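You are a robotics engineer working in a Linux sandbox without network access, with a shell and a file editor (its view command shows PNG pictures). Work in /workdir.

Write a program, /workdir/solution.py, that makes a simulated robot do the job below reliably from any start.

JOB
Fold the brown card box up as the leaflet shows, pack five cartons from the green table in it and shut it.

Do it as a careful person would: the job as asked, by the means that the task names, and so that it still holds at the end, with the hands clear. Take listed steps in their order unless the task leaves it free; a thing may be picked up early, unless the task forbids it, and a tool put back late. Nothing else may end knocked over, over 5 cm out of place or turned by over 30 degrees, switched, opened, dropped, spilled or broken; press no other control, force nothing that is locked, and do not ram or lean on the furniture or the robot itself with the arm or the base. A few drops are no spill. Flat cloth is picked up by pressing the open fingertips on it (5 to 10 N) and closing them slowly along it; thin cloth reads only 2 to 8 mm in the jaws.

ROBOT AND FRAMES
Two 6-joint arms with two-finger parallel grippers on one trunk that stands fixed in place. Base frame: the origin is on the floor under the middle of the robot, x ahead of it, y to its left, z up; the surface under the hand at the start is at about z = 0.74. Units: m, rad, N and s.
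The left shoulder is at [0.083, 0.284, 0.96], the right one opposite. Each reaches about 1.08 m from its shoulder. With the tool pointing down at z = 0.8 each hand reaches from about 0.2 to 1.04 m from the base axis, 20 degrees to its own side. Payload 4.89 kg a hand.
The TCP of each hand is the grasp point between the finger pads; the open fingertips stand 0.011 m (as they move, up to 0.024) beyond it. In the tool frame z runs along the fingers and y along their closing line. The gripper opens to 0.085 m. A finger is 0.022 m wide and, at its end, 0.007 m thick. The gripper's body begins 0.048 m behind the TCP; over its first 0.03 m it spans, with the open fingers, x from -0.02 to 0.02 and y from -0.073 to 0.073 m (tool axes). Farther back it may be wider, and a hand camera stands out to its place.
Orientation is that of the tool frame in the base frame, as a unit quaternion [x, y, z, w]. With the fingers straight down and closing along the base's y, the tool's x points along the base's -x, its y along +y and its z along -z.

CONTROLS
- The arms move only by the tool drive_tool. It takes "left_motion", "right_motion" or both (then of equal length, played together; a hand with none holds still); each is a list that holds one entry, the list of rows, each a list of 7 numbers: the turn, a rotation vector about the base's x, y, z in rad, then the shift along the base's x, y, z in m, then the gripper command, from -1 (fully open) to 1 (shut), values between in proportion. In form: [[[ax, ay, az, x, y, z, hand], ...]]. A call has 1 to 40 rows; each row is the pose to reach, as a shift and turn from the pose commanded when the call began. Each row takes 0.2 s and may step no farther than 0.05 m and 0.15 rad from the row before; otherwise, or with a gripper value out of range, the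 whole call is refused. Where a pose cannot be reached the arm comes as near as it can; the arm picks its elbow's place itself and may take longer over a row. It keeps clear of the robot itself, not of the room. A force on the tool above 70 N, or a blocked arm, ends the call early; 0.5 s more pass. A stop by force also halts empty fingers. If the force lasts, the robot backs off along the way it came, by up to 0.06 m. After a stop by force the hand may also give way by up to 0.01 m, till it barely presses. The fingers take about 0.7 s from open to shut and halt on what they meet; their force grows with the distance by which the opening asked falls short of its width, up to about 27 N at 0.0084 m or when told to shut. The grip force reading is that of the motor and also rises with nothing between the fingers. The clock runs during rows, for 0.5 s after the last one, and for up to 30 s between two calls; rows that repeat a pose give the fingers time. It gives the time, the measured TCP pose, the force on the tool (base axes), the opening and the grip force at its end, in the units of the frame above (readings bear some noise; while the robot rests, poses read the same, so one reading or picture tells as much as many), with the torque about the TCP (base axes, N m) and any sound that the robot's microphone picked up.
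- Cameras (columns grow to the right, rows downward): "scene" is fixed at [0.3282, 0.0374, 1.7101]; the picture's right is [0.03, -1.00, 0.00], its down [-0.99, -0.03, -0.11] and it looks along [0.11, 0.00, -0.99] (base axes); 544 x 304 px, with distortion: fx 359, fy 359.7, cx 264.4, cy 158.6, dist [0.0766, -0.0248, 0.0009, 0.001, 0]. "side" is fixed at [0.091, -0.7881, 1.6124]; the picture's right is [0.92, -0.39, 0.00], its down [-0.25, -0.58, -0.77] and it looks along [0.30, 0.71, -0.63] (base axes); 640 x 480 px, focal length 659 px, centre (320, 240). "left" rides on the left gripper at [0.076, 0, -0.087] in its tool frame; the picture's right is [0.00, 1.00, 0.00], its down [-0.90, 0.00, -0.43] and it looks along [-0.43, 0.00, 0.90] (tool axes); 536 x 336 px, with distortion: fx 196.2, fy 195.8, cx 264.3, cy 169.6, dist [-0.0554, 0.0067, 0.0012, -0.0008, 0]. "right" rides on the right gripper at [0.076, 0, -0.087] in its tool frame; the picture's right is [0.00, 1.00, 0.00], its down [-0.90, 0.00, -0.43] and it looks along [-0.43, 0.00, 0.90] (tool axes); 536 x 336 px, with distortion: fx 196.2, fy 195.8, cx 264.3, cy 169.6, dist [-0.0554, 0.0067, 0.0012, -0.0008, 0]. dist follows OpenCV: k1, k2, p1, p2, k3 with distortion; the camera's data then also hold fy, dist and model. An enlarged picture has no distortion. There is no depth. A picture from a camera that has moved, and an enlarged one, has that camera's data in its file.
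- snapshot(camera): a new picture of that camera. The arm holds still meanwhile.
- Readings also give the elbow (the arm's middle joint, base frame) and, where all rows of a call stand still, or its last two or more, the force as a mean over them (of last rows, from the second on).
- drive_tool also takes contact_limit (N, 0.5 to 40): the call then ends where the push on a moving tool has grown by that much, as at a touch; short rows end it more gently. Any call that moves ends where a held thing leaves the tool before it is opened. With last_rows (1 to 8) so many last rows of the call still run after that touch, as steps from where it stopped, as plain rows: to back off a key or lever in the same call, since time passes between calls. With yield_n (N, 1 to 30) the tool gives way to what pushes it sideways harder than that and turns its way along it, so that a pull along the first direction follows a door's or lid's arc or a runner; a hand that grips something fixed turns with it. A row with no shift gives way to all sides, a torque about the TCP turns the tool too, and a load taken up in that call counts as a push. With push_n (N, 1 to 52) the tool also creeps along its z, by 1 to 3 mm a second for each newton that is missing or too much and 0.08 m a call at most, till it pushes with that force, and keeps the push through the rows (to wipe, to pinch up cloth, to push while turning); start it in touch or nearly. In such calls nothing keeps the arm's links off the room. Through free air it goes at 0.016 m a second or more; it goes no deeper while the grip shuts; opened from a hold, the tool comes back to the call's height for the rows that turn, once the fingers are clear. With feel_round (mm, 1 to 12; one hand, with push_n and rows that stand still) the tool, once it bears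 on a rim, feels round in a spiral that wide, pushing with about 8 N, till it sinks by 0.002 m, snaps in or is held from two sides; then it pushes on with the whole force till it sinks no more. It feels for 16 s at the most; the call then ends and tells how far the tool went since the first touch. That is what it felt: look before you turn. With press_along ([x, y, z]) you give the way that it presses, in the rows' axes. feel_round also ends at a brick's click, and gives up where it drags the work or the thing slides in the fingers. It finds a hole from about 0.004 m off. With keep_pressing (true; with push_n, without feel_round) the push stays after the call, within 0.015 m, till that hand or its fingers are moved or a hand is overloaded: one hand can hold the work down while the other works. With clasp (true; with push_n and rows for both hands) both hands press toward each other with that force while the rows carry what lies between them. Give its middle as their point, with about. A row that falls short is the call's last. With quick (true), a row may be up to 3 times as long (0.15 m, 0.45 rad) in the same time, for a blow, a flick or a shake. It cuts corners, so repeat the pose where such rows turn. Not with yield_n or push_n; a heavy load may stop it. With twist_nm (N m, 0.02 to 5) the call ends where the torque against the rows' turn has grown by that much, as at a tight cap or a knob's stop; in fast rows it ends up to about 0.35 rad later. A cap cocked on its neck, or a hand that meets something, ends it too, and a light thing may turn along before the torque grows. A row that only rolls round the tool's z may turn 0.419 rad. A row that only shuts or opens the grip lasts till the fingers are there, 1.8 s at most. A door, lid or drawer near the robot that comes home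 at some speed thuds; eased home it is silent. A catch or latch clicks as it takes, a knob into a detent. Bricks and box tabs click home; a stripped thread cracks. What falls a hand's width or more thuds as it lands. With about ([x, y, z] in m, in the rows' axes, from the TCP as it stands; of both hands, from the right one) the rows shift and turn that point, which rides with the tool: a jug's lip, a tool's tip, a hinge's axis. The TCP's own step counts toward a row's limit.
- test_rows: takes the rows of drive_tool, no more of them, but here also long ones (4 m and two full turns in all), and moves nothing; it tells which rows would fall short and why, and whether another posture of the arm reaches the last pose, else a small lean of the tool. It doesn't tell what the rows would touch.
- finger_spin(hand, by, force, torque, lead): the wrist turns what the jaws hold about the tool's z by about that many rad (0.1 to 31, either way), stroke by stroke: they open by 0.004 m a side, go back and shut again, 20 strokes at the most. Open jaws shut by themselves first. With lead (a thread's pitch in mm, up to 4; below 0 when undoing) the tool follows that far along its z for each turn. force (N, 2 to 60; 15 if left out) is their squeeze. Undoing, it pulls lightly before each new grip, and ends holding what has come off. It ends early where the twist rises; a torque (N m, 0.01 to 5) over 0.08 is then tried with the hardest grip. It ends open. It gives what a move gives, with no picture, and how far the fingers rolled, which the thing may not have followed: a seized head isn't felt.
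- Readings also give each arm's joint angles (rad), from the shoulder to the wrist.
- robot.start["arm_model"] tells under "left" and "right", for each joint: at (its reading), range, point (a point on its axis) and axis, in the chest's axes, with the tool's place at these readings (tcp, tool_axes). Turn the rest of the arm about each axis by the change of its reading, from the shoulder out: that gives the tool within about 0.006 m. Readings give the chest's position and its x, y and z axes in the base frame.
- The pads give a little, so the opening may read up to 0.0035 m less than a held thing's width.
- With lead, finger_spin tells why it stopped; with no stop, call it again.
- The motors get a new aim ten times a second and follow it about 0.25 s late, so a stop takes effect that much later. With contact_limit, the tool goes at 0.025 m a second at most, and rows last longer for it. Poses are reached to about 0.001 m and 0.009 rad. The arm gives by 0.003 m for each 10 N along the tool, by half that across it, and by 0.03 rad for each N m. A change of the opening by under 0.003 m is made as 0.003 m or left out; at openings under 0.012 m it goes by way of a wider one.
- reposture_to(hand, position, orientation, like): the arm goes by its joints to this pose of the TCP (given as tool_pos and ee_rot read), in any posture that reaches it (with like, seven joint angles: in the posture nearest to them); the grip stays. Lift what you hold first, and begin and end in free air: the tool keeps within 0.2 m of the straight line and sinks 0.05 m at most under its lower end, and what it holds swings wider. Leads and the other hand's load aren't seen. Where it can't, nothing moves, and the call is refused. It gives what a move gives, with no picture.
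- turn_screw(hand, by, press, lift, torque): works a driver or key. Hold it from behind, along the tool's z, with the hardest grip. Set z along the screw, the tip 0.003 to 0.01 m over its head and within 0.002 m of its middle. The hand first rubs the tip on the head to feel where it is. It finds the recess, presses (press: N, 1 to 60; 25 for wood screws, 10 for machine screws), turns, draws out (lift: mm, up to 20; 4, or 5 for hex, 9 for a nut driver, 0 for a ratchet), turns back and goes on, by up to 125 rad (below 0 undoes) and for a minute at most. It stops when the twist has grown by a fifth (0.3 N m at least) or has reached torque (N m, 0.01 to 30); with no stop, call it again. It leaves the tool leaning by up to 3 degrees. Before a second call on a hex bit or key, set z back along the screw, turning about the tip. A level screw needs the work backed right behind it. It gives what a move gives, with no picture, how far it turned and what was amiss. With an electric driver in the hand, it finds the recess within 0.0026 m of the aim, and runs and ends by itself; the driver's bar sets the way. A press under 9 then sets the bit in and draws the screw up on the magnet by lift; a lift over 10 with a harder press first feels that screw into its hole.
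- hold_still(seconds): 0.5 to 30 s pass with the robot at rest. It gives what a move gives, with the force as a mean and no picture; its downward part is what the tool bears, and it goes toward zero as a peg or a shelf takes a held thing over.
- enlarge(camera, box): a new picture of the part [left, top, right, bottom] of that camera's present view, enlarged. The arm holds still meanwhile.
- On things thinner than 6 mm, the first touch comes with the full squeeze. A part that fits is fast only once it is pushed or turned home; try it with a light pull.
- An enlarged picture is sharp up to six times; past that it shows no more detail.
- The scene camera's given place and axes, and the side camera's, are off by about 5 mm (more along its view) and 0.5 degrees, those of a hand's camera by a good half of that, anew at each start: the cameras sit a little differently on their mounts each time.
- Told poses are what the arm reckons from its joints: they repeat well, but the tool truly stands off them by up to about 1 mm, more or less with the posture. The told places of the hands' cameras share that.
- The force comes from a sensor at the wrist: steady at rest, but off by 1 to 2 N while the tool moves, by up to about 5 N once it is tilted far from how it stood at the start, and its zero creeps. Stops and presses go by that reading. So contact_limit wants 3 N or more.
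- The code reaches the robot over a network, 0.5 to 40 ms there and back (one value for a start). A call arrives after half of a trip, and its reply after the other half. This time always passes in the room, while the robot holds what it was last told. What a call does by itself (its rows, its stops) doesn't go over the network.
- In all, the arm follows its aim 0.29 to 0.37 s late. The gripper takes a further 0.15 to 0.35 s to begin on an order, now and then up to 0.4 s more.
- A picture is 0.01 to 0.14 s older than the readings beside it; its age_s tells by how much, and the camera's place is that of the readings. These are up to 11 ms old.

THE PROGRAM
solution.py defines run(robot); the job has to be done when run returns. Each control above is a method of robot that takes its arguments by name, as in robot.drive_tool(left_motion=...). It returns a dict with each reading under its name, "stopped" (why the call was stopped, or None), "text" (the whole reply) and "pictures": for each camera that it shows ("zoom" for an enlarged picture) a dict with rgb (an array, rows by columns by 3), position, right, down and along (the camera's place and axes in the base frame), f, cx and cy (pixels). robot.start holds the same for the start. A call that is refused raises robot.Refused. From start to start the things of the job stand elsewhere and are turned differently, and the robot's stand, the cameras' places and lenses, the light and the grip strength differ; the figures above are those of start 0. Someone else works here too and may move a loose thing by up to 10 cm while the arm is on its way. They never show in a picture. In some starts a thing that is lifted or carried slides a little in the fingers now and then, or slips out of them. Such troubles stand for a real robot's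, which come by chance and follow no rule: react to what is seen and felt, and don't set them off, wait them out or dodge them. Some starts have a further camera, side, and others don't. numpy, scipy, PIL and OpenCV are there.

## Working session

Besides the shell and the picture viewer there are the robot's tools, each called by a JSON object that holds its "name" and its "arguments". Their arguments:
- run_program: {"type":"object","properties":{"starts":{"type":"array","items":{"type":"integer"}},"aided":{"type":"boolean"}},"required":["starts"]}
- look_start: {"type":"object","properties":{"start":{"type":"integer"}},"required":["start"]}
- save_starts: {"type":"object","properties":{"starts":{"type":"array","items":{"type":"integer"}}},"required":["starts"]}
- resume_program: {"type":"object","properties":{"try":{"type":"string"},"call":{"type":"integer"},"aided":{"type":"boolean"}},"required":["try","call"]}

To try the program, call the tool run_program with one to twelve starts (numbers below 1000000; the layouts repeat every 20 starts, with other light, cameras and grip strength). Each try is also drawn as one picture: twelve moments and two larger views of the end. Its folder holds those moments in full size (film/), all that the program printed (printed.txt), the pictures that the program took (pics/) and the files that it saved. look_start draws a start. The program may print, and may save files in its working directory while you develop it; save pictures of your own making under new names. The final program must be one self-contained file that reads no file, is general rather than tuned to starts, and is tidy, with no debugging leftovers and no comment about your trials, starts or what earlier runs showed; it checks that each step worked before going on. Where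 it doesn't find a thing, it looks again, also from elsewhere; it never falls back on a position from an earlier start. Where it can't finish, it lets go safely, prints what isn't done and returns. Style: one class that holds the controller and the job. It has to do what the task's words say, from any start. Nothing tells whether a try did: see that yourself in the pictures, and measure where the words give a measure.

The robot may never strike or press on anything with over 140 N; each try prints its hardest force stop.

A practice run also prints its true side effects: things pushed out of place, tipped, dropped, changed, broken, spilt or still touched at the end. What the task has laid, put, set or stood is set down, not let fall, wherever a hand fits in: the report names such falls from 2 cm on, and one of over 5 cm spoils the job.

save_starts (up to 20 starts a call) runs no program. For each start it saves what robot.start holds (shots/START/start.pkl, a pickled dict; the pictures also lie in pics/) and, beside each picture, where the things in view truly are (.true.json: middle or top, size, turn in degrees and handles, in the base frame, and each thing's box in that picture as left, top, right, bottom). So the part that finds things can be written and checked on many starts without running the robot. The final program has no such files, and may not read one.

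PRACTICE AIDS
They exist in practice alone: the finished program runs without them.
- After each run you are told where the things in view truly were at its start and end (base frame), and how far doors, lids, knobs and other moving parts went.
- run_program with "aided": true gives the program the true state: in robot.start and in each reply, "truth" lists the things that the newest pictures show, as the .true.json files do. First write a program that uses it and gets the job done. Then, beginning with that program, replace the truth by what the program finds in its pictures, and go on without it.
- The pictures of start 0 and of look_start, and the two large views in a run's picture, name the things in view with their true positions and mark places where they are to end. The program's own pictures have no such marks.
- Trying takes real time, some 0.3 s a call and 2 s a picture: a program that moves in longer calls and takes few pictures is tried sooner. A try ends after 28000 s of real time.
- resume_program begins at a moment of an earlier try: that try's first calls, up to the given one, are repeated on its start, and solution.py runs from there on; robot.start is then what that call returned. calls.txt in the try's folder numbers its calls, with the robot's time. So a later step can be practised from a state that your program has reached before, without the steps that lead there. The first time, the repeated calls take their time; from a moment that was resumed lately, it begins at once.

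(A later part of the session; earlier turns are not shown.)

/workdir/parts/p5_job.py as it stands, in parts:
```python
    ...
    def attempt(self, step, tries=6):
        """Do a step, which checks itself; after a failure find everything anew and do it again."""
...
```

{"name": "run_program", "arguments": {"starts": [21,22,24,25], "aided": true}}

```text
start 21: the program ran to its end; ended at 1003 s after 392 calls; force stops 0; side effects: none; picture: runs/050_start21/film.png
truly, at the start (base frame, m): brown card box middle [0.461, 0.121, 0.741], turned -147.0 degrees; carton middle [0.588, -0.204, 0.751], turned -24.0 degrees; brown card box inside top [0.462, 0.119, 0.743], turned -147.0 degrees; carton middle [0.652, -0.13, 0.751], turned 9.0 degrees; carton middle [0.642, 0.296, 0.751], turned 22.0 degrees; carton middle [0.42, 0.339, 0.751], turned -2.0 degrees; carton middle [0.475, 0.427, 0.751], turned 33.0 degrees; brown card box lid flap middle [0.58, -0.061, 0.741], turned to 0.0 degrees (shut 90.0, open 0.0); brown card box left front ear middle [0.517, 0.253, 0.741], turned to -0.0 degrees (shut 90.0, open 0.0); brown card box right lid wing middle [0.454, -0.065, 0.741], turned to 0.0 degrees (shut 90.0, open 0.0); brown card box lid middle [0.543, -0.004, 0.741], turned to -0.0 degrees (shut 90.0, open 0.0); brown card box inner wall middle [0.391, 0.228, 0.741], turned to -0.0 degrees (shut 90.0, open 0.0); brown card box left side middle [0.561, 0.186, 0.741], turned to 0.0 degrees (shut 90.0, open 0.0); brown card box right back ear middle [0.404, -0.008, 0.741], turned to 0.0 degrees (shut 90.0, open 0.0); brown card box back wall middle [0.504, 0.056, 0.741], turned to -0.0 degrees (shut 90.0, open 0.0); brown card box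 wall top middle [0.405, 0.207, 0.741], turned to -0.0 degrees (shut 90.0, open 0.0)
truly, at the end (base frame, m): brown card box middle [0.495, 0.038, 0.741], turned 180.0 degrees; carton middle [0.433, 0.035, 0.754], turned -92.0 degrees; brown card box inside top [0.495, 0.036, 0.743], turned 180.0 degrees; carton middle [0.534, 0.035, 0.754], turned 90.0 degrees; carton middle [0.558, 0.034, 0.754], turned 90.0 degrees; carton middle [0.51, 0.037, 0.754], turned -88.0 degrees; carton middle [0.472, 0.035, 0.754], turned -91.0 degrees; brown card box wall top middle [0.496, 0.09, 0.787], turned to 87.5 degrees (shut 90.0, open 0.0); brown card box right front ear middle [0.428, 0.09, 0.764], turned to 89.6 degrees (shut 90.0, open 0.0); brown card box front wall middle [0.496, 0.093, 0.764], turned to 89.3 degrees (shut 90.0, open 0.0); brown card box inner wall middle [0.496, 0.086, 0.765], turned to 91.6 degrees (shut 90.0, open 0.0); brown card box lid flap middle [0.496, 0.081, 0.767], turned to 86.1 degrees (shut 90.0, open 0.0); brown card box left front ear middle [0.564, 0.089, 0.764], turned to 89.6 degrees (shut 90.0, open 0.0)
truly, parts that move: brown card box lid flap turns from 90 (shut) to 0 (open) degrees: 0 at the start, -11.5 to 114.8 on the way, 86.1 at the end; brown card box left front ear turns from 90 (shut) to 0 (open) degrees: -0 at the start, -36.1 to 132.7 on the way, 89.6 at the end; brown card box right lid wing turns from 90 (shut) to 0 (open) degrees: 0 at the start, 0 to 163.7 on the way, 93.5 at the end; brown card box lid turns from 90 (shut) to 0 (open) degrees: -0 at the start, -0.1 to 93.5 on the way, 93.5 at the end; brown card box inner wall turns from 90 (shut) to 0 (open) degrees: -0 at the start, -0 to 107.9 on the way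, 91.6 at the end; brown card box left side turns from 90 (shut) to 0 (open) degrees: 0 at the start, 0 to 148.5 on the way, 90.4 at the end; brown card box right back ear turns from 90 (shut) to 0 (open) degrees: 0 at the start, -40.6 to 150.9 on the way, 89.4 at the end; brown card box back wall turns from 90 (shut) to 0 (open) degrees: -0 at the start, -0 to 90.6 on the way, 87.2 at the end
The box is folded, packed and shut.

start 22: the program ran to its end; ended at 1083 s after 432 calls; force stops 0; side effects: none; picture: runs/050_start22/film.png
truly, at the start (base frame, m): brown card box middle [0.58, 0.091, 0.741], turned 101.0 degrees; carton middle [0.584, 0.361, 0.751], turned -22.0 degrees; brown card box inside top [0.579, 0.091, 0.743], turned 101.0 degrees; carton middle [0.645, 0.285, 0.751], turned -10.0 degrees; carton middle [0.461, 0.254, 0.751], turned 3.0 degrees; carton middle [0.53, -0.158, 0.751], turned 41.0 degrees; carton middle [0.516, -0.242, 0.751], turned 20.0 degrees; brown card box right side middle [0.558, 0.208, 0.741], turned to 0.0 degrees (shut 90.0, open 0.0); brown card box right front ear middle [0.636, 0.223, 0.741], turned to -0.0 degrees (shut 90.0, open 0.0); brown card box left back ear middle [0.527, -0.04, 0.741], turned to 0.0 degrees (shut 90.0, open 0.0); brown card box left side middle [0.603, -0.026, 0.741], turned to 0.0 degrees (shut 90.0, open 0.0); brown card box left lid wing middle [0.452, -0.043, 0.741], turned to 0.0 degrees (shut 90.0, open 0.0); brown card box right back ear middle [0.483, 0.194, 0.741], turned to 0.0 degrees (shut 90.0, open 0.0); brown card box left front ear middle [0.681, -0.01, 0.741], turned to -0.0 degrees (shut 90.0, open 0.0); brown card box right lid wing middle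 [0.411, 0.169, 0.741], turned to 0.0 degrees (shut 90.0, open 0.0); brown card box back wall middle [0.504, 0.077, 0.741], turned to -0.0 degrees (shut 90.0, open 0.0)
truly, at the end (base frame, m): brown card box middle [0.494, 0.044, 0.741], turned -179.0 degrees; carton middle [0.473, 0.038, 0.754], turned -87.0 degrees; brown card box inside top [0.494, 0.042, 0.743], turned -179.0 degrees; carton middle [0.533, 0.037, 0.754], turned -91.0 degrees; carton middle [0.508, 0.041, 0.754], turned 92.0 degrees; carton middle [0.557, 0.041, 0.754], turned 90.0 degrees; carton middle [0.432, 0.037, 0.754], turned -89.0 degrees; brown card box wall top middle [0.493, 0.096, 0.786], turned to 94.6 degrees (shut 90.0, open 0.0); brown card box lid flap middle [0.494, 0.085, 0.803], turned to 90.0 degrees (shut 90.0, open 0.0); brown card box right front ear middle [0.425, 0.094, 0.764], turned to 89.6 degrees (shut 90.0, open 0.0); brown card box front wall middle [0.493, 0.099, 0.764], turned to 89.3 degrees (shut 90.0, open 0.0); brown card box inner wall middle [0.493, 0.092, 0.764], turned to 84.4 degrees (shut 90.0, open 0.0); brown card box left front ear middle [0.561, 0.096, 0.764], turned to 89.6 degrees (shut 90.0, open 0.0)
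truly, parts that move: brown card box right side turns from 90 (shut) to 0 (open) degrees: 0 at the start, 0 to 150.2 on the way, 90.2 at the end; brown card box right front ear turns from 90 (shut) to 0 (open) degrees: -0 at the start, -43.5 to 136.3 on the way, 89.6 at the end; brown card box left back ear turns from 90 (shut) to 0 (open) degrees: 0 at the start, -30.4 to 150 on the way, 89.3 at the end; brown card box left side turns from 90 (shut) to 0 (open) degrees: 0 at the start, 0 to 147.2 on the way, 90.5 at the end; brown card box left lid wing turns from 90 (shut) to 0 (open) degrees: 0 at the start, 0 to 161 on the way, 95 at the end; brown card box right back ear turns from 90 (shut) to 0 (open) degrees: 0 at the start, -43.4 to 150.6 on the way, 89.2 at the end; brown card box left front ear turns from 90 (shut) to 0 (open) degrees: -0 at the start, -30.4 to 133.8 on the way, 89.6 at the end; brown card box right lid wing turns from 90 (shut) to 0 (open) degrees: 0 at the start, 0 to 162.6 on the way, 95.9 at the end
Stopped: a hand met something on its way down. Not done: shut the lid

start 24: the program ran to its end; ended at 1080 s after 432 calls; force stops 0; side effects: none; picture: runs/050_start24/film.png
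truly, at the start (base frame, m): brown card box middle [0.484, -0.01, 0.741], turned -101.0 degrees; carton middle [0.623, 0.17, 0.751], turned 37.0 degrees; brown card box inside top [0.485, -0.01, 0.743], turned -101.0 degrees; carton middle [0.528, -0.375, 0.751], turned -9.0 degrees; carton middle [0.431, 0.221, 0.751], turned -24.0 degrees; carton middle [0.664, 0.262, 0.751], turned 26.0 degrees; carton middle [0.543, -0.221, 0.751], turned -4.0 degrees; brown card box right lid wing middle [0.611, -0.146, 0.741], turned to 0.0 degrees (shut 90.0, open 0.0); brown card box left back ear middle [0.582, 0.091, 0.741], turned to 0.0 degrees (shut 90.0, open 0.0); brown card box right back ear middle [0.535, -0.142, 0.741], turned to 0.0 degrees (shut 90.0, open 0.0); brown card box left lid wing middle [0.654, 0.066, 0.741], turned to 0.0 degrees (shut 90.0, open 0.0); brown card box left side middle [0.507, 0.107, 0.741], turned to 0.0 degrees (shut 90.0, open 0.0); brown card box right side middle [0.46, -0.127, 0.741], turned to 0.0 degrees (shut 90.0, open 0.0); box leaflet middle [0.852, -0.073, 0.873], turned -89.0 degrees; brown card box lid middle [0.63, -0.039, 0.741], turned to -0.0 degrees (shut 90.0, open 0.0); brown card box left front ear middle [0.429, 0.122, 0.741], turned to -0.0 degrees (shut 90.0, open 0.0)
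truly, at the end (base frame, m): brown card box middle [0.497, 0.045, 0.742], turned -180.0 degrees; carton middle [0.474, 0.038, 0.755], turned -90.0 degrees; brown card box inside top [0.497, 0.043, 0.743], turned -180.0 degrees; carton middle [0.561, 0.041, 0.755], turned 91.0 degrees; carton middle [0.536, 0.04, 0.755], turned -86.0 degrees; carton middle [0.512, 0.04, 0.755], turned -84.0 degrees; carton middle [0.434, 0.039, 0.755], turned 91.0 degrees; brown card box wall top middle [0.497, 0.096, 0.786], turned to 95.0 degrees (shut 90.0, open 0.0); brown card box lid flap middle [0.497, 0.085, 0.803], turned to 90.0 degrees (shut 90.0, open 0.0); brown card box right front ear middle [0.429, 0.096, 0.764], turned to 89.6 degrees (shut 90.0, open 0.0); brown card box front wall middle [0.497, 0.099, 0.764], turned to 89.4 degrees (shut 90.0, open 0.0); brown card box inner wall middle [0.497, 0.092, 0.764], turned to 84.0 degrees (shut 90.0, open 0.0); brown card box left front ear middle [0.565, 0.096, 0.764], turned to 89.6 degrees (shut 90.0, open 0.0); brown card box right lid wing middle [0.407, 0.04, 0.789], turned to 95.6 degrees (shut 90.0, open 0.0)
truly, parts that move: brown card box right lid wing turns from 90 (shut) to 0 (open) degrees: 0 at the start, 0 to 161.8 on the way, 95.6 at the end; brown card box left back ear turns from 90 (shut) to 0 (open) degrees: 0 at the start, -35.5 to 148.9 on the way, 89.3 at the end; brown card box right back ear turns from 90 (shut) to 0 (open) degrees: 0 at the start, -38.1 to 149.8 on the way, 89.3 at the end; brown card box left lid wing turns from 90 (shut) to 0 (open) degrees: 0 at the start, 0 to 161.7 on the way, 95.3 at the end; brown card box left side turns from 90 (shut) to 0 (open) degrees: 0 at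 the start, 0 to 148.3 on the way, 90.5 at the end; brown card box right side turns from 90 (shut) to 0 (open) degrees: 0 at the start, 0 to 148.9 on the way, 90.5 at the end; brown card box lid turns from 90 (shut) to 0 (open) degrees: -0 at the start, -0.1 to 75.4 on the way, 75.1 at the end; brown card box left front ear turns from 90 (shut) to 0 (open) degrees: -0 at the start, -35.6 to 133.4 on the way, 89.6 at the end
Stopped: a hand met something on its way down. Not done: shut the lid

start 25: the program ran to its end; ended at 1083 s after 423 calls; force stops 0; side effects: none; picture: runs/050_start25/film.png
truly, at the start (base frame, m): brown card box middle [0.537, 0.034, 0.741], turned 97.0 degrees; carton middle [0.69, 0.302, 0.751], turned 21.0 degrees; brown card box inside top [0.535, 0.034, 0.743], turned 97.0 degrees; carton middle [0.483, 0.263, 0.751], turned 4.0 degrees; carton middle [0.492, -0.176, 0.751], turned 2.0 degrees; carton middle [0.703, 0.166, 0.751], turned -26.0 degrees; carton middle [0.658, -0.165, 0.751], turned 3.0 degrees; brown card box right front ear middle [0.602, 0.162, 0.741], turned to -0.0 degrees (shut 90.0, open 0.0); brown card box right side middle [0.523, 0.152, 0.741], turned to 0.0 degrees (shut 90.0, open 0.0); brown card box left side middle [0.551, -0.084, 0.741], turned to 0.0 degrees (shut 90.0, open 0.0); brown card box left back ear middle [0.475, -0.093, 0.741], turned to 0.0 degrees (shut 90.0, open 0.0); brown card box left front ear middle [0.63, -0.075, 0.741], turned to -0.0 degrees (shut 90.0, open 0.0); brown card box right back ear middle [0.447, 0.143, 0.741], turned to 0.0 degrees (shut 90.0, open 0.0); brown card box left lid wing middle [0.399, -0.091, 0.741], turned to 0.0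 degrees (shut 90.0, open 0.0); brown card box back wall middle [0.46, 0.025, 0.741], turned to -0.0 degrees (shut 90.0, open 0.0); brown card box front wall middle [0.613, 0.043, 0.741], turned to -0.0 degrees (shut 90.0, open 0.0)
truly, at the end (base frame, m): brown card box middle [0.495, 0.037, 0.741], turned -179.0 degrees; carton middle [0.472, 0.033, 0.754], turned -89.0 degrees; brown card box inside top [0.495, 0.035, 0.743], turned -179.0 degrees; carton middle [0.533, 0.034, 0.754], turned 93.0 degrees; carton middle [0.432, 0.031, 0.754], turned -90.0 degrees; carton middle [0.559, 0.034, 0.754], turned 90.0 degrees; carton middle [0.51, 0.032, 0.754], turned -87.0 degrees; brown card box wall top middle [0.494, 0.089, 0.787], turned to 87.5 degrees (shut 90.0, open 0.0); brown card box right front ear middle [0.426, 0.088, 0.764], turned to 89.6 degrees (shut 90.0, open 0.0); brown card box front wall middle [0.494, 0.092, 0.764], turned to 89.3 degrees (shut 90.0, open 0.0); brown card box inner wall middle [0.494, 0.085, 0.765], turned to 91.6 degrees (shut 90.0, open 0.0); brown card box lid flap middle [0.494, 0.08, 0.765], turned to 85.1 degrees (shut 90.0, open 0.0); brown card box left front ear middle [0.562, 0.089, 0.764], turned to 89.6 degrees (shut 90.0, open 0.0)
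truly, parts that move: brown card box right front ear turns from 90 (shut) to 0 (open) degrees: -0 at the start, -27.9 to 133.1 on the way, 89.6 at the end; brown card box right side turns from 90 (shut) to 0 (open) degrees: 0 at the start, 0 to 146.6 on the way, 90.5 at the end; brown card box left side turns from 90 (shut) to 0 (open) degrees: 0 at the start, 0 to 149.6 on the way, 90 at the end; brown card box left back ear turns from 90 (shut) to 0 (open) degrees: 0 at the start, -41 to 149.6 on the way, 89.4 at the end; brown card box left front ear turns from 90 (shut) to 0 (open) degrees: -0 at the start, -41 to 133.2 on the way, 89.6 at the end; brown card box right back ear turns from 90 (shut) to 0 (open) degrees: 0 at the start, -27.9 to 150.1 on the way, 89.4 at the end; brown card box left lid wing turns from 90 (shut) to 0 (open) degrees: 0 at the start, 0 to 162.8 on the way, 94.4 at the end; brown card box back wall turns from 90 (shut) to 0 (open) degrees: -0 at the start, -0.4 to 90.6 on the way, 87.3 at the end
The box is folded, packed and shut.
```

```bash
cd /workdir && for r in 22 24 21; do echo "=== $r"; awk '/== shut/{f=1} f' runs/050_start$r/log.txt | cut -c1-260 | head -$([ $r = 21 ] && echo 16 || echo 34); done
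```

```text
=== 22
== shut at call 364
   fit v65 ['l', 'r'] share 0.98 moved 0.7 err [0.1 0.2] -0.57 tilt 0 fw=89 iw=92 lfe=90 llw=96 flap=66 rfe=90 rlw=97 wt=87 (0.2s)
#369 t=954 press:291 |l [-0 -43 54] e[-0.0 0.4 12.7] F[7 1 35] w0.0
#370 t=955 press:295 |l [-0 -43 54] e[-1.9 0.7 12.7] F[3 2 32] w0.0
#371 t=958 push_back_up:965 |l F[3 2 33] |r [1 60 114] F[2 2 1] w0.0
#372 t=962 roll_lid_over:974 |l F[3 2 32] |r [-0 87 94] F[2 2 2] w68.0
#373 t=966 roll_lid_over:975 |l F[3 1 32] |r [0 33 73] F[1 3 2] w68.3
#374 t=969 roll_lid_over:976 |l [2 -88 71] F[1 2 -1] w0.0 |r F[2 2 3]
#375 t=971 roll_lid_over:977 |r [0 30 61] e[0.0 0.8 1.4] F[3 1 4] w68.3
#376 t=973 shut_lid:993 |l [0 -56 108] F[1 1 0] w0.0 |r F[2 1 3]
#377 t=977 shut_lid:995 |l [-0 -43 78] F[0 -3 1] w0.0 |r F[2 3 2]
#378 t=980 shut_lid:997 |l [0 -50 53] F[0 -2 1] w0.0 |r [-0 27 53] F[2 3 1] w68.3
#379 t=982 shut_lid:1001 |l [0 -29 92] F[1 0 -0] w0.0 |r F[1 1 2]
#380 t=984 shut_lid:1003 |l [0 -29 82] e[0.2 0.8 12.1] F[8 -2 29] w0.0
#381 t=986 shut_lid:1004 |l F[8 -2 30] |r [-0 56 112] F[2 1 1] w68.0
#382 t=987 press_lid:1009 |l [0 -29 82] e[0.1 0.8 12.2] F[7 -1 29] w0.0
#383 t=988 press_lid:1010 |l [-1 -30 83] e[-0.9 -2.0 34.8] F[0 1 2] w0.0 STOP stopped in row 3 (left hand): the force on the tool changed by as much as was asked; the commanded pose now lies on the row's line, as far along as the tool got
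#385 t=996 press_lid:1012 |l [0 -30 121] e[0.9 -0.1 -1.5] F[1 0 -0] w0.0
   true cartons [21 5 14 -88 0] [-39 8 14 88 0] [-14 3 14 -89 0] [-63 4 14 89 0] [62 6 14 90 0] box [494.0 44.0 -3.1]
   fit v69 ['l'] share 0.55 moved 2.0 err [-0.1 -0.1] -0.14 tilt 0 bw=85 iw=84 lbe=89 lfe=90 llw=95 ls=90 lid=75 flap=90 wt=95 (0.1s)
   measure {'lid': 73.0} err [-0.1 0.1] -0.03 tilt 0 bw=85 lbe=89 llw=95 lid=75 flap=90 rbe=89 rlw=96 rs=90 wt=95
!! FAILED the lid stands ajar
   true cartons [21 5 14 -88 0] [-39 8 14 88 0] [-14 3 14 -89 0] [-63 4 14 89 0] [62 6 14 90 0] box [494.0 44.0 -3.1]
   fit v73 ['s'] share 0.98 moved 1.9 err [0.2 4.4] 179.47 tilt 0 fw=89 iw=84 lfe=90 flap=90 rfe=90 wt=95 (0.1s)
   cartons edge 308.0 work [500.          40.           3.14159265]
   fit v74 ['l'] share 0.91 moved 5.7 err [-0.6 -1.6] 179.53 tilt 0 bw=85 iw=84 lbe=89 lfe=90 llw=95 ls=90 lid=75 flap=90 wt=95 (0.1s)
#406 t=1034 descend:283<approach |l [96 0 73] e[-0.0 -0.0 48.7] F[-1 0 3] w24.4 STOP stopped in row 7 (left hand): the force on the tool changed by as much as was asked; the commanded pose now lies on the row's line, as far along as the tool got
!! FAILED a hand met something on its way down
   true cartons [21 6 14 -88 0] [-39 8 14 88 0] [-14 3 14 -89 0] [-63 4 14 89 0] [62 6 14 90 0] box [494.0 44.0 -3.1]
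   fit v77 ['s'] share 0.98 moved 1.1 err [1.0 4.5] 179.51 tilt 0 fw=89 iw=84 flap=90 rfe=90 wt=95 (0.1s)
   cartons edge 308.0 work [500.          40.           3.14159265]
   fit v78 ['l'] share 0.91 moved 5.9 err [-0.5 -1.5] 179.59 tilt 0 bw=85 iw=84 lbe=89 lfe=90 llw=95 ls=90 lid=75 flap=90 wt=95 (0.1s)
#417 t=1053 descend:283<approach |l [96 -1 73] e[0.1 -0.5 48.8] F[-0 0 2] w24.1 STOP stopped in row 6 (left hand): the force on the tool changed by as much as was asked; the commanded pose now lies on the row's line, as far along as the tool got
!! FAILED a hand met something on its way down
=== 24
== shut at call 357
   fit v64 ['l', 'r'] share 0.96 moved 1.6 err [-0.1 1.3] -0.38 tilt 0 fw=89 iw=92 lfe=90 llw=96 flap=66 rfe=90 rlw=96 wt=87 (0.2s)
#362 t=936 press:291 |l [-0 -44 53] e[-0.2 -0.5 12.3] F[7 1 34] w0.0
#363 t=936 press:295 |l [-0 -44 53] e[-2.2 -0.7 12.3] F[1 1 33] w0.0
#364 t=941 push_back_up:965 |l F[1 1 33] |r [-0 59 113] F[1 0 -0] w0.0
#365 t=944 roll_lid_over:974 |l F[0 0 33] |r [-1 87 94] F[1 -0 0] w68.4
#366 t=948 roll_lid_over:975 |l F[1 -0 33] |r [0 33 73] F[1 1 1] w68.4
#367 t=951 roll_lid_over:976 |l [2 -90 71] F[0 0 0] w0.0
#368 t=952 roll_lid_over:977 |r [-0 30 61] F[1 -1 2] w68.8
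#369 t=954 shut_lid:993 |l [-0 -57 108] F[1 -1 0] w0.0
#370 t=959 shut_lid:995 |l [-0 -45 79] e[-0.6 -1.6 0.7] F[-1 -3 2] w0.0
#371 t=962 shut_lid:997 |l [-1 -51 52] F[-0 -2 1] w0.0 |r [-1 27 52] F[1 1 1] w68.4
#372 t=964 shut_lid:1001 |l [-0 -30 92] F[1 -1 0] w0.0
#373 t=966 shut_lid:1003 |l [-0 -29 82] e[-0.4 0.5 12.1] F[6 0 29] w0.0
#374 t=967 shut_lid:1004 |l F[6 -0 29] |r [-0 57 113] F[1 -1 -1] w68.4
#375 t=968 press_lid:1009 |l [-1 -30 82] e[-0.6 0.3 12.0] F[7 1 29] w0.0
#376 t=969 press_lid:1010 |l [-1 -30 83] e[-1.1 -2.4 35.0] F[-2 -0 3] w0.0 STOP stopped in row 3 (left hand): the force on the tool changed by as much as was asked; the commanded pose now lies on the row's line, as far along as the tool got
#378 t=977 press_lid:1012 |l [-0 -31 122] F[-0 -0 0] w0.0
   true cartons [23 7 14 -90 0] [-64 4 14 -89 0] [-39 5 14 -86 0] [-14 5 14 -84 0] [63 6 14 -89 0] box [497.0 44.7 -3.1]
   fit v68 ['l'] share 0.55 moved 2.7 err [-1.6 1.5] -0.54 tilt 0 bw=85 lbe=89 lfe=90 llw=95 ls=90 lid=75 flap=90 rbe=89 wt=95 (0.1s)
   measure {'lid': 73.0} err [-1.6 1.5] -0.54 tilt 0 bw=85 lbe=89 llw=95 ls=90 lid=75 flap=90 rbe=89 rlw=96 wt=95
!! FAILED the lid stands ajar
   true cartons [23 7 14 -90 0] [-64 4 14 -89 0] [-39 5 14 -86 0] [-14 5 14 -84 0] [63 6 14 -89 0] box [497.0 44.7 -3.1]
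   fit v72 ['s'] share 0.97 moved 2.3 err [0.2 2.5] 0.01 tilt 0 fw=89 iw=84 lfe=90 flap=90 rfe=90 wt=95 (0.1s)
   cartons edge 308.0 work [500.          40.           3.14159265]
#396 t=1013 press_lid:1009 |l [-0 -30 82] e[-0.0 -0.1 11.8] F[8 -2 29] w0.0
#397 t=1014 press_lid:1010 |l [-0 -31 82] e[-0.2 -2.9 34.4] F[1 1 4] w0.0 STOP stopped in row 3 (left hand): the force on the tool changed by as much as was asked; the commanded pose now lies on the row's line, as far along as the tool got
#399 t=1022 press_lid:1012 |l [-0 -32 121] F[0 -1 -0] w0.0
   true cartons [23 7 15 -90 0] [-64 4 15 -89 0] [-39 5 15 -86 0] [-15 5 15 -84 0] [63 6 15 -89 0] box [497.0 44.7 -3.1]
   fit v76 ['l'] share 0.53 moved 2.3 err [-1.5 1.3] -0.26 tilt 0 bw=85 iw=84 lbe=89 lfe=90 llw=95 ls=90 lid=75 flap=90 wt=95 (0.1s)
!! FAILED the box has moved
   true cartons [23 7 15 -90 0] [-64 4 15 -89 0] [-39 5 15 -86 0] [-15 5 15 -84 0] [63 6 15 -89 0] box [497.0 44.7 -3.1]
   fit v79 ['s'] share 0.96 moved 1.1 err [0.1 4.2] -179.95 tilt 0 fw=89 iw=84 lfe=90 flap=90 rfe=90 rlw=96 wt=95 (0.1s)
   cartons edge 308.0 work [500.          40.           3.14159265]
=== 21
== shut at call 357
   fit v64 ['l', 'r'] share 0.94 moved 0.5 err [0.6 -0.2] -0.39 tilt 0 fw=89 iw=92 lfe=90 llw=93 flap=66 rfe=90 rlw=94 wt=87 (0.1s)
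#362 t=933 press:291 |l [0 -44 54] e[0.3 -0.5 12.5] F[8 2 34] w0.0
#363 t=934 press:295 |l [0 -44 54] e[-1.6 -0.8 12.5] F[3 2 34] w0.0
#364 t=938 push_back_up:965 |l F[3 2 34] |r [1 59 113] F[-1 -0 0] w0.0
#365 t=942 roll_lid_over:974 |l F[3 2 34] |r [1 87 94] F[0 -0 -0] w67.6
#366 t=946 roll_lid_over:975 |l F[2 1 34] |r [1 33 73] e[1.0 0.9 1.5] F[1 2 1] w68.4
#367 t=948 roll_lid_over:976 |l [2 -89 72] F[1 2 0] w0.0
#368 t=950 roll_lid_over:977 |r [1 29 61] F[-0 -1 2] w68.4
#369 t=952 shut_lid:993 |l [0 -57 108] F[0 0 -1] w0.0
#370 t=956 shut_lid:995 |l [-0 -44 78] F[-1 -3 1] w0.0
#371 t=960 shut_lid:997 |l [0 -51 53] F[0 -3 0] w0.0 |r [1 26 53] F[-1 1 2] w68.4
#372 t=962 shut_lid:1001 |l [-0 -30 92] F[0 1 -0] w0.0
#373 t=963 shut_lid:1003 |l [-0 -31 71] e[-0.0 -0.7 1.5] F[-0 -2 3] w0.0
#374 t=964 shut_lid:1004 |r [1 56 112] F[-0 -1 -0] w68.1
#375 t=965 press_lid:1009 |l [-0 -31 71] F[1 0 2] w0.0
```

View /workdir/runs/050_start22/film.png

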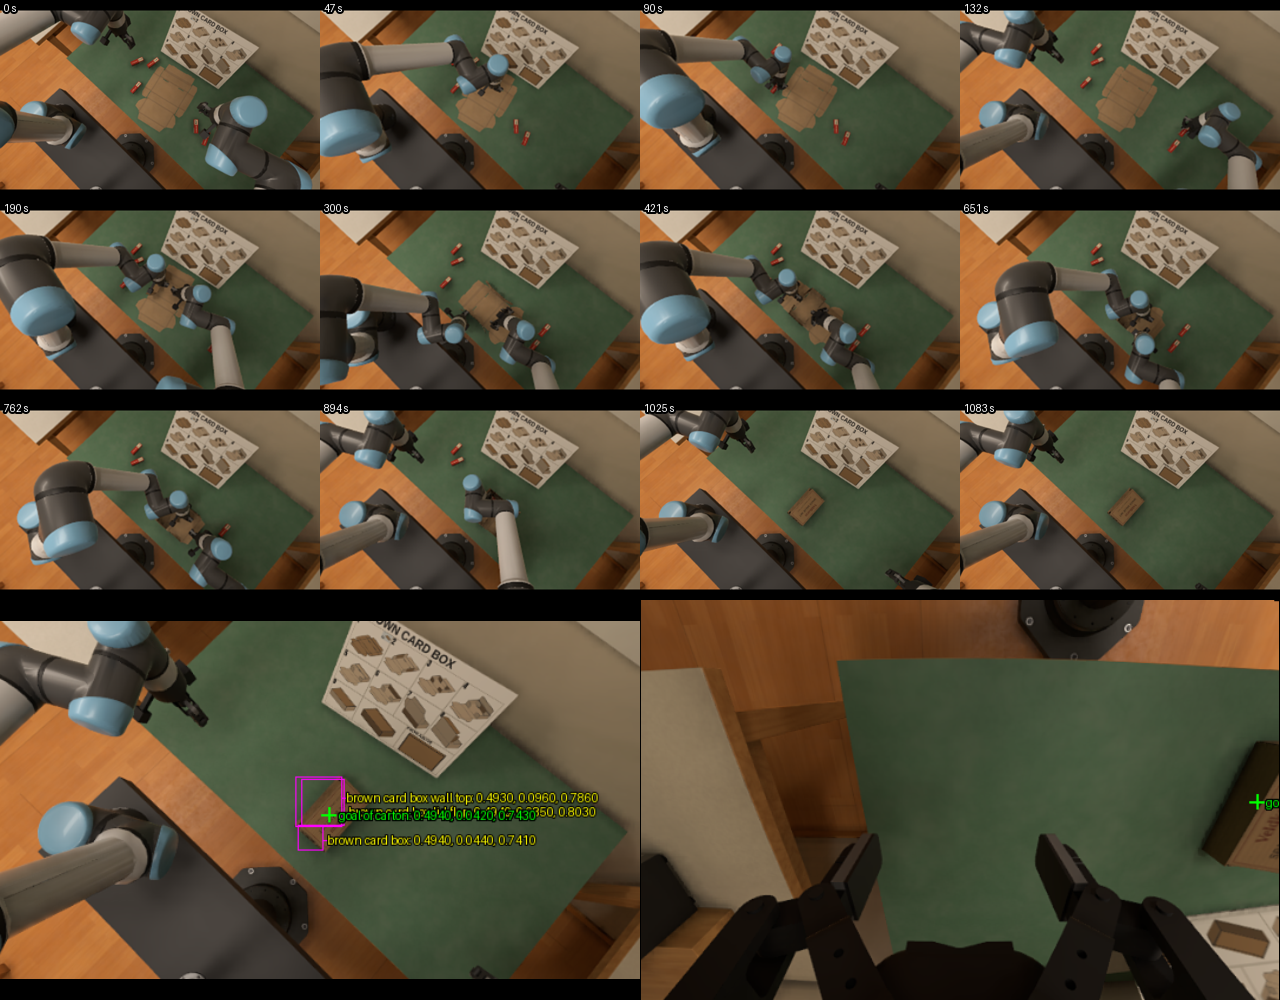

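```bash
cd /workdir && cat mk3.py && cat > x6.py <<'EOF'
def go(s):
    s.film = ('push_back_up', 'roll_lid_over', 'shut_lid')
    s.attempt(s.shut, 1)
EOF
./mk3.py 050_start22 364 x6.py; for r in 042_start66 042_start56 050_start25; do awk '/== shut/{f=1} f' runs/$r/log.txt | grep -E "shut_lid|fit v" | cut -c1-170 | head -7; done
```

```text
#!/usr/bin/env python3
# mk3.py <run prefix> <call> <experiment file>: dev build that resumes with the saved state; the file defines go(s)
import sys, glob, base64, subprocess
run, call, exp = sys.argv[1:4]
f = glob.glob(f'runs/{run}*/state_*_{call}.pkl')[0]
src = ''.join(open(p).read() for p in sorted(glob.glob('parts/p*.py'))) + open('dev.py').read()
src += f"\nimport base64\nSTATE = pickle.loads(base64.b64decode('{base64.b64encode(open(f,'rb').read()).decode()}'))\n" + open(exp).read()
src += f"\ndef run(robot):\n    s = Dev(robot); s.__dict__.update(STATE); s.aim = dict(s.goal); s.robot.n = {call}; go(s)\n"
open('solution.py', 'w').write(src); subprocess.check_call(['python3', '-m', 'py_compile', 'solution.py'])
   fit v62 ['l', 'r'] share 0.95 moved 0.6 err [-0.0 0.3] 0.04 tilt 0 fw=89 iw=92 lfe=90 llw=96 flap=65 rfe=90 rlw=97 wt=87 (0.2s)
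#337 t=871 shut_lid:930 |l [-0 -57 108] F[1 -0 -0] w0.0
#338 t=876 shut_lid:932 |l [-0 -44 78] F[1 -3 1] w0.0
#339 t=879 shut_lid:934 |l [0 -52 52] F[2 -2 1] w0.0 |r [-1 26 53] F[0 2 1] w68.4
#340 t=881 shut_lid:938 |l [-0 -30 92] F[1 0 0] w0.0
#341 t=883 shut_lid:940 |l [-0 -31 71] e[-0.5 -1.1 1.4] F[0 -2 2] w0.0
#342 t=884 shut_lid:941 |r [-0 56 112] F[-0 -0 -1] w68.0
   fit v64 ['r', 'l'] share 0.97 moved 1.0 err [-0.0 -0.1] 0.01 tilt 0 fw=89 iw=90 lfe=90 llw=96 flap=64 rfe=90 rlw=97 wt=89 (0.2s)
#358 t=910 shut_lid:930 |r [-0 -58 108] F[-0 1 0] w0.0
#359 t=915 shut_lid:932 |l F[-0 4 1] |r [-1 -44 78] F[-1 -3 2] w0.0
#360 t=918 shut_lid:934 |l [0 27 52] F[0 3 2] w68.0 |r [-1 -51 52] F[-0 -1 2] w0.0
#361 t=920 shut_lid:938 |r [-0 -30 92] F[-1 1 1] w0.0
#362 t=922 shut_lid:940 |r [-0 -31 71] F[-1 -1 3] w0.0
#363 t=923 shut_lid:941 |l [-0 56 110] e[-0.4 -0.1 -1.5] F[0 1 -0] w68.0
   fit v65 ['l', 'r'] share 0.94 moved 1.8 err [-1.0 -1.7] 0.28 tilt 0 fw=89 iw=92 lfe=90 llw=94 flap=66 rfe=90 rlw=97 wt=88 (0.1s)
#382 t=993 shut_lid:993 |l [-0 -57 107] F[0 -2 0] w0.0
#383 t=998 shut_lid:995 |l [-0 -44 78] F[-1 -4 2] w0.0
#384 t=1001 shut_lid:997 |l [0 -51 53] F[-0 -3 1] w0.0 |r [-0 27 53] F[0 -1 2] w68.4
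#385 t=1003 shut_lid:1001 |l [0 -30 92] F[0 -1 0] w0.0
#386 t=1005 shut_lid:1003 |l [-0 -31 71] e[-0.2 -0.8 1.4] F[1 -2 2] w0.0
#387 t=1006 shut_lid:1004 |r [-0 57 112] F[-0 -1 -1] w68.4
```

{"name": "resume_program", "arguments": {"try": "050_start22", "call": 364, "aided": true}}

```text
start 22: the program crashed; ended at 1006 s after 40 calls; force stops 0; side effects: none; picture: runs/051_start22/film.png
truly, at the start (base frame, m): brown card box middle [0.58, 0.091, 0.741], turned 101.0 degrees; carton middle [0.584, 0.361, 0.751], turned -22.0 degrees; brown card box inside top [0.579, 0.091, 0.743], turned 101.0 degrees; carton middle [0.645, 0.285, 0.751], turned -10.0 degrees; carton middle [0.461, 0.254, 0.751], turned 3.0 degrees; carton middle [0.53, -0.158, 0.751], turned 41.0 degrees; carton middle [0.516, -0.242, 0.751], turned 20.0 degrees; brown card box right side middle [0.558, 0.208, 0.741], turned to 0.0 degrees (shut 90.0, open 0.0); brown card box right front ear middle [0.636, 0.223, 0.741], turned to -0.0 degrees (shut 90.0, open 0.0); brown card box left back ear middle [0.527, -0.04, 0.741], turned to 0.0 degrees (shut 90.0, open 0.0); brown card box left side middle [0.603, -0.026, 0.741], turned to 0.0 degrees (shut 90.0, open 0.0); brown card box left lid wing middle [0.452, -0.043, 0.741], turned to 0.0 degrees (shut 90.0, open 0.0); brown card box right back ear middle [0.483, 0.194, 0.741], turned to 0.0 degrees (shut 90.0, open 0.0); brown card box left front ear middle [0.681, -0.01, 0.741], turned to -0.0 degrees (shut 90.0, open 0.0); brown card box right lid wing middle [0.411, 0.169, 0.741], turned to 0.0 degrees (shut 90.0, open 0.0); brown card box back wall middle [0.504, 0.077, 0.741], turned to -0.0 degrees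 (shut 90.0, open 0.0)
truly, at the end (base frame, m): brown card box middle [0.494, 0.043, 0.741], turned -180.0 degrees; brown card box inside top [0.494, 0.042, 0.743], turned -180.0 degrees; carton middle [0.432, 0.037, 0.754], turned -90.0 degrees; brown card box lid middle [0.494, 0.031, 0.803], turned to 75.1 degrees (shut 90.0, open 0.0); brown card box lid flap middle [0.494, 0.084, 0.803], turned to 90.0 degrees (shut 90.0, open 0.0); brown card box back wall middle [0.494, -0.013, 0.764], turned to 84.9 degrees (shut 90.0, open 0.0); brown card box left side middle [0.59, 0.044, 0.764], turned to 90.5 degrees (shut 90.0, open 0.0); brown card box wall top middle [0.494, 0.095, 0.786], turned to 94.5 degrees (shut 90.0, open 0.0); brown card box inner wall middle [0.494, 0.091, 0.764], turned to 84.5 degrees (shut 90.0, open 0.0); brown card box right back ear middle [0.423, -0.008, 0.764], turned to 89.2 degrees (shut 90.0, open 0.0); brown card box right lid wing middle [0.404, 0.039, 0.789], turned to 96.3 degrees (shut 90.0, open 0.0); brown card box front wall middle [0.494, 0.098, 0.764], turned to 89.4 degrees (shut 90.0, open 0.0); brown card box right side middle [0.398, 0.043, 0.764], turned to 90.2 degrees (shut 90.0, open 0.0); box leaflet middle [0.858, 0.107, 0.873], turned -83.0 degrees
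truly, parts that move: brown card box right side turns from 90 (shut) to 0 (open) degrees: 0 at the start, 0 to 150.2 on the way, 90.2 at the end; brown card box right front ear turns from 90 (shut) to 0 (open) degrees: -0 at the start, -43.5 to 136.3 on the way, 89.6 at the end; brown card box left back ear turns from 90 (shut) to 0 (open) degrees: 0 at the start, -30.4 to 150 on the way, 89.3 at the end; brown card box left side turns from 90 (shut) to 0 (open) degrees: 0 at the start, 0 to 147.2 on the way, 90.5 at the end; brown card box left lid wing turns from 90 (shut) to 0 (open) degrees: 0 at the start, 0 to 161 on the way, 95.3 at the end; brown card box right back ear turns from 90 (shut) to 0 (open) degrees: 0 at the start, -43.4 to 150.6 on the way, 89.2 at the end; brown card box left front ear turns from 90 (shut) to 0 (open) degrees: -0 at the start, -30.4 to 133.8 on the way, 89.6 at the end; brown card box right lid wing turns from 90 (shut) to 0 (open) degrees: 0 at the start, 0 to 162.6 on the way, 96.3 at the end
Traceback (most recent call last):
  File "solution.py", line 1427, in run
    s = Dev(robot); s.__dict__.update(STATE); s.aim = dict(s.goal); s.robot.n = 364; go(s)
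                                                                                     ~~^^^
  File "solution.py", line 1424, in go
    s.attempt(s.shut, 1)
    ~~~~~~~~~^^^^^^^^^^^
  File "solution.py", line 1414, in attempt
    return super().attempt(step, tries)
           ~~~~~~~~~~~~~~~^^^^^^^^^^^^^
  File "solution.py", line 1231, in attempt
    raise reason
  File "solution.py", line 1228, in attempt
    return step()
  File "solution.py", line 1289, in shut
    self.overhead()
    ~~~~~~~~~~~~~^^
  File "solution.py", line 634, in overhead
    self.track([view])
    ~~~~~~~~~~^^^^^^^^
  File "solution.py", line 583, in track
    raise Failed('the box has moved')
<run_path>.Failed: the box has moved
```

```bash
cd /workdir && cut -c1-170 runs/051_start22/log.txt | head -28; cd runs/051_start22 && ls pics | head -20; cd /workdir; sed -n 1,30p mont.py
```

```text
== shut at call 364
   fit v2 ['l', 'r'] share 0.98 moved 0.9 err [-0.2 0.1] -1.00 tilt 0 fw=89 iw=92 lfe=90 llw=96 flap=66 rfe=90 rlw=97 wt=87 (0.2s)
#369 t=954 press:291 |l [-0 -43 54] e[-0.0 0.7 12.7] F[7 2 33] w0.0
#370 t=955 press:295 |l [-0 -43 54] e[-1.8 0.7 12.7] F[3 2 32] w0.0
#371 t=958 push_back_up:965 |l F[4 2 32] |r [0 60 113] F[2 2 2] w0.0
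      peek err [-0.2 0.1] -1.00 tilt 0 fw=89 iw=91 lfe=90 llw=96 lid=5 flap=66 rfe=90 rlw=97 wt=88
#374 t=962 roll_lid_over:974 |l F[3 2 32] |r [0 87 94] F[1 2 2] w68.0
      peek err [0.1 -0.1] -0.82 tilt 0 bw=88 fw=89 iw=91 lfe=90 lid=5 flap=66 rfe=90 rlw=97 wt=88
#376 t=966 roll_lid_over:975 |l F[3 2 31] |r [-0 34 73] F[1 3 3] w68.3
      peek err [0.1 -0.1] -0.82 tilt 0 bw=91 fw=89 iw=91 lfe=90 lid=47 flap=66 rbe=90 rfe=90 wt=88
#378 t=969 roll_lid_over:976 |l [2 -89 71] F[1 3 -1] w0.0 |r F[2 2 3]
      peek err [-0.2 3.4] -0.00 tilt 0 bw=91 fw=89 iw=91 lbe=90 lid=46 flap=66 rbe=90 rlw=97 wt=88
#380 t=971 roll_lid_over:977 |l F[1 3 -1] |r [-0 30 61] F[2 1 4] w68.3
      peek err [-0.2 3.4] -0.00 tilt 0 bw=90 fw=89 iw=91 lbe=90 llw=96 lid=51 flap=66 rbe=90 wt=88
#382 t=973 shut_lid:993 |l [0 -57 108] F[0 1 -0] w0.0 |r F[2 2 3]
      peek err [-0.2 3.4] -0.00 tilt 0 bw=90 iw=91 lbe=90 llw=96 lid=51 flap=66 rbe=90 rlw=97 wt=88
#384 t=977 shut_lid:995 |l [-0 -43 78] F[0 -2 1] w0.0 |r F[2 3 3]
      peek err [-0.2 2.9] -0.00 tilt 0 bw=86 fw=89 iw=91 lbe=89 lid=58 flap=112 rbe=89 rlw=97 wt=88
#386 t=980 shut_lid:997 |l [0 -50 53] F[2 -1 1] w0.0 |r [0 27 53] F[1 3 2] w68.3
      peek err [-0.2 0.7] -0.00 tilt 0 bw=86 fw=89 iw=91 lbe=89 lfe=90 lid=74 flap=105 rbe=89 wt=88
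#388 t=983 shut_lid:1001 |l [0 -29 93] F[1 1 -0] w0.0 |r F[1 2 3]
      peek err [-0.2 0.9] -0.00 tilt 0 bw=86 fw=89 iw=91 lbe=89 lid=73 flap=92 rbe=89 rlw=97 wt=88
#390 t=984 shut_lid:1003 |l [0 -28 82] e[0.3 1.3 12.2] F[8 2 30] w0.0 |r F[1 4 0]
      peek err [-0.2 1.2] -0.00 tilt 0 bw=85 fw=89 iw=85 lbe=89 lid=75 flap=90 rbe=89 rlw=97 wt=95
#392 t=986 shut_lid:1004 |l F[7 2 29] |r [0 57 113] F[1 1 1] w68.0
      peek err [-0.2 1.2] -0.00 tilt 0 bw=85 fw=89 iw=85 lfe=90 lid=75 flap=90 rfe=90 rlw=96 wt=95
#394 t=987 press_lid:1009 |l [-0 -29 82] e[-0.1 1.1 12.1] F[8 -1 28] w0.0
#395 t=988 press_lid:1010 |l [-1 -29 83] e[-0.9 -1.5 34.6] F[1 2 2] w0.0 STOP stopped in row 3 (left hand): the force on the tool changed by as much as was asked; the com
417_left.json
417_left.png
419_left.json
419_left.png
420_right.json
420_right.png
425_side.json
425_side.png
426_zoom.json
426_zoom.png
428_zoom.json
428_zoom.png
430_zoom.json
430_zoom.png
432_zoom.json
432_zoom.png
434_zoom.json
434_zoom.png
436_zoom.json
436_zoom.png
#!/usr/bin/env python3
# usage: mont.py [run prefix or -] [cols] [width] [first] [last] [glob]
import sys,glob,numpy as np,cv2
a=sys.argv[1:]+[None]*6
d=sorted(glob.glob('runs/*'))[-1] if a[0] in(None,'-') else sorted(glob.glob('runs/'+a[0]+'*'))[0]
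cols=int(a[1] or 3);w=int(a[2] or 520)
fs=[f for f in sorted(glob.glob(d+'/'+(a[5] or 'pics/*.png'))) if '/000_' not in f]
print(d,len(fs))
fs=fs[int(a[3] or 0):(int(a[4]) if a[4] and a[4]!='-' else None)]
ims=[]
for f in fs:
    i=cv2.imread(f);i=cv2.resize(i,(w,int(i.shape[0]*w/i.shape[1])),interpolation=cv2.INTER_AREA)
    i=(255*(i/255.)**0.75).astype(np.uint8)
    cv2.putText(i,f.split('/')[-1][:-4],(4,16),0,0.5,(0,255,255),1);ims.append(i)
rows=[]
for k in range(0,len(ims),cols):
    r=ims[k:k+cols];h=max(i.shape[0] for i in r)
    r=[np.pad(i,((0,h-i.shape[0]),(0,0),(0,0))) for i in r]+[np.zeros((h,w,3),np.uint8)]*(cols-len(r))
    rows.append(np.hstack(r))
cv2.imwrite('m1.png',np.vstack(rows))
```

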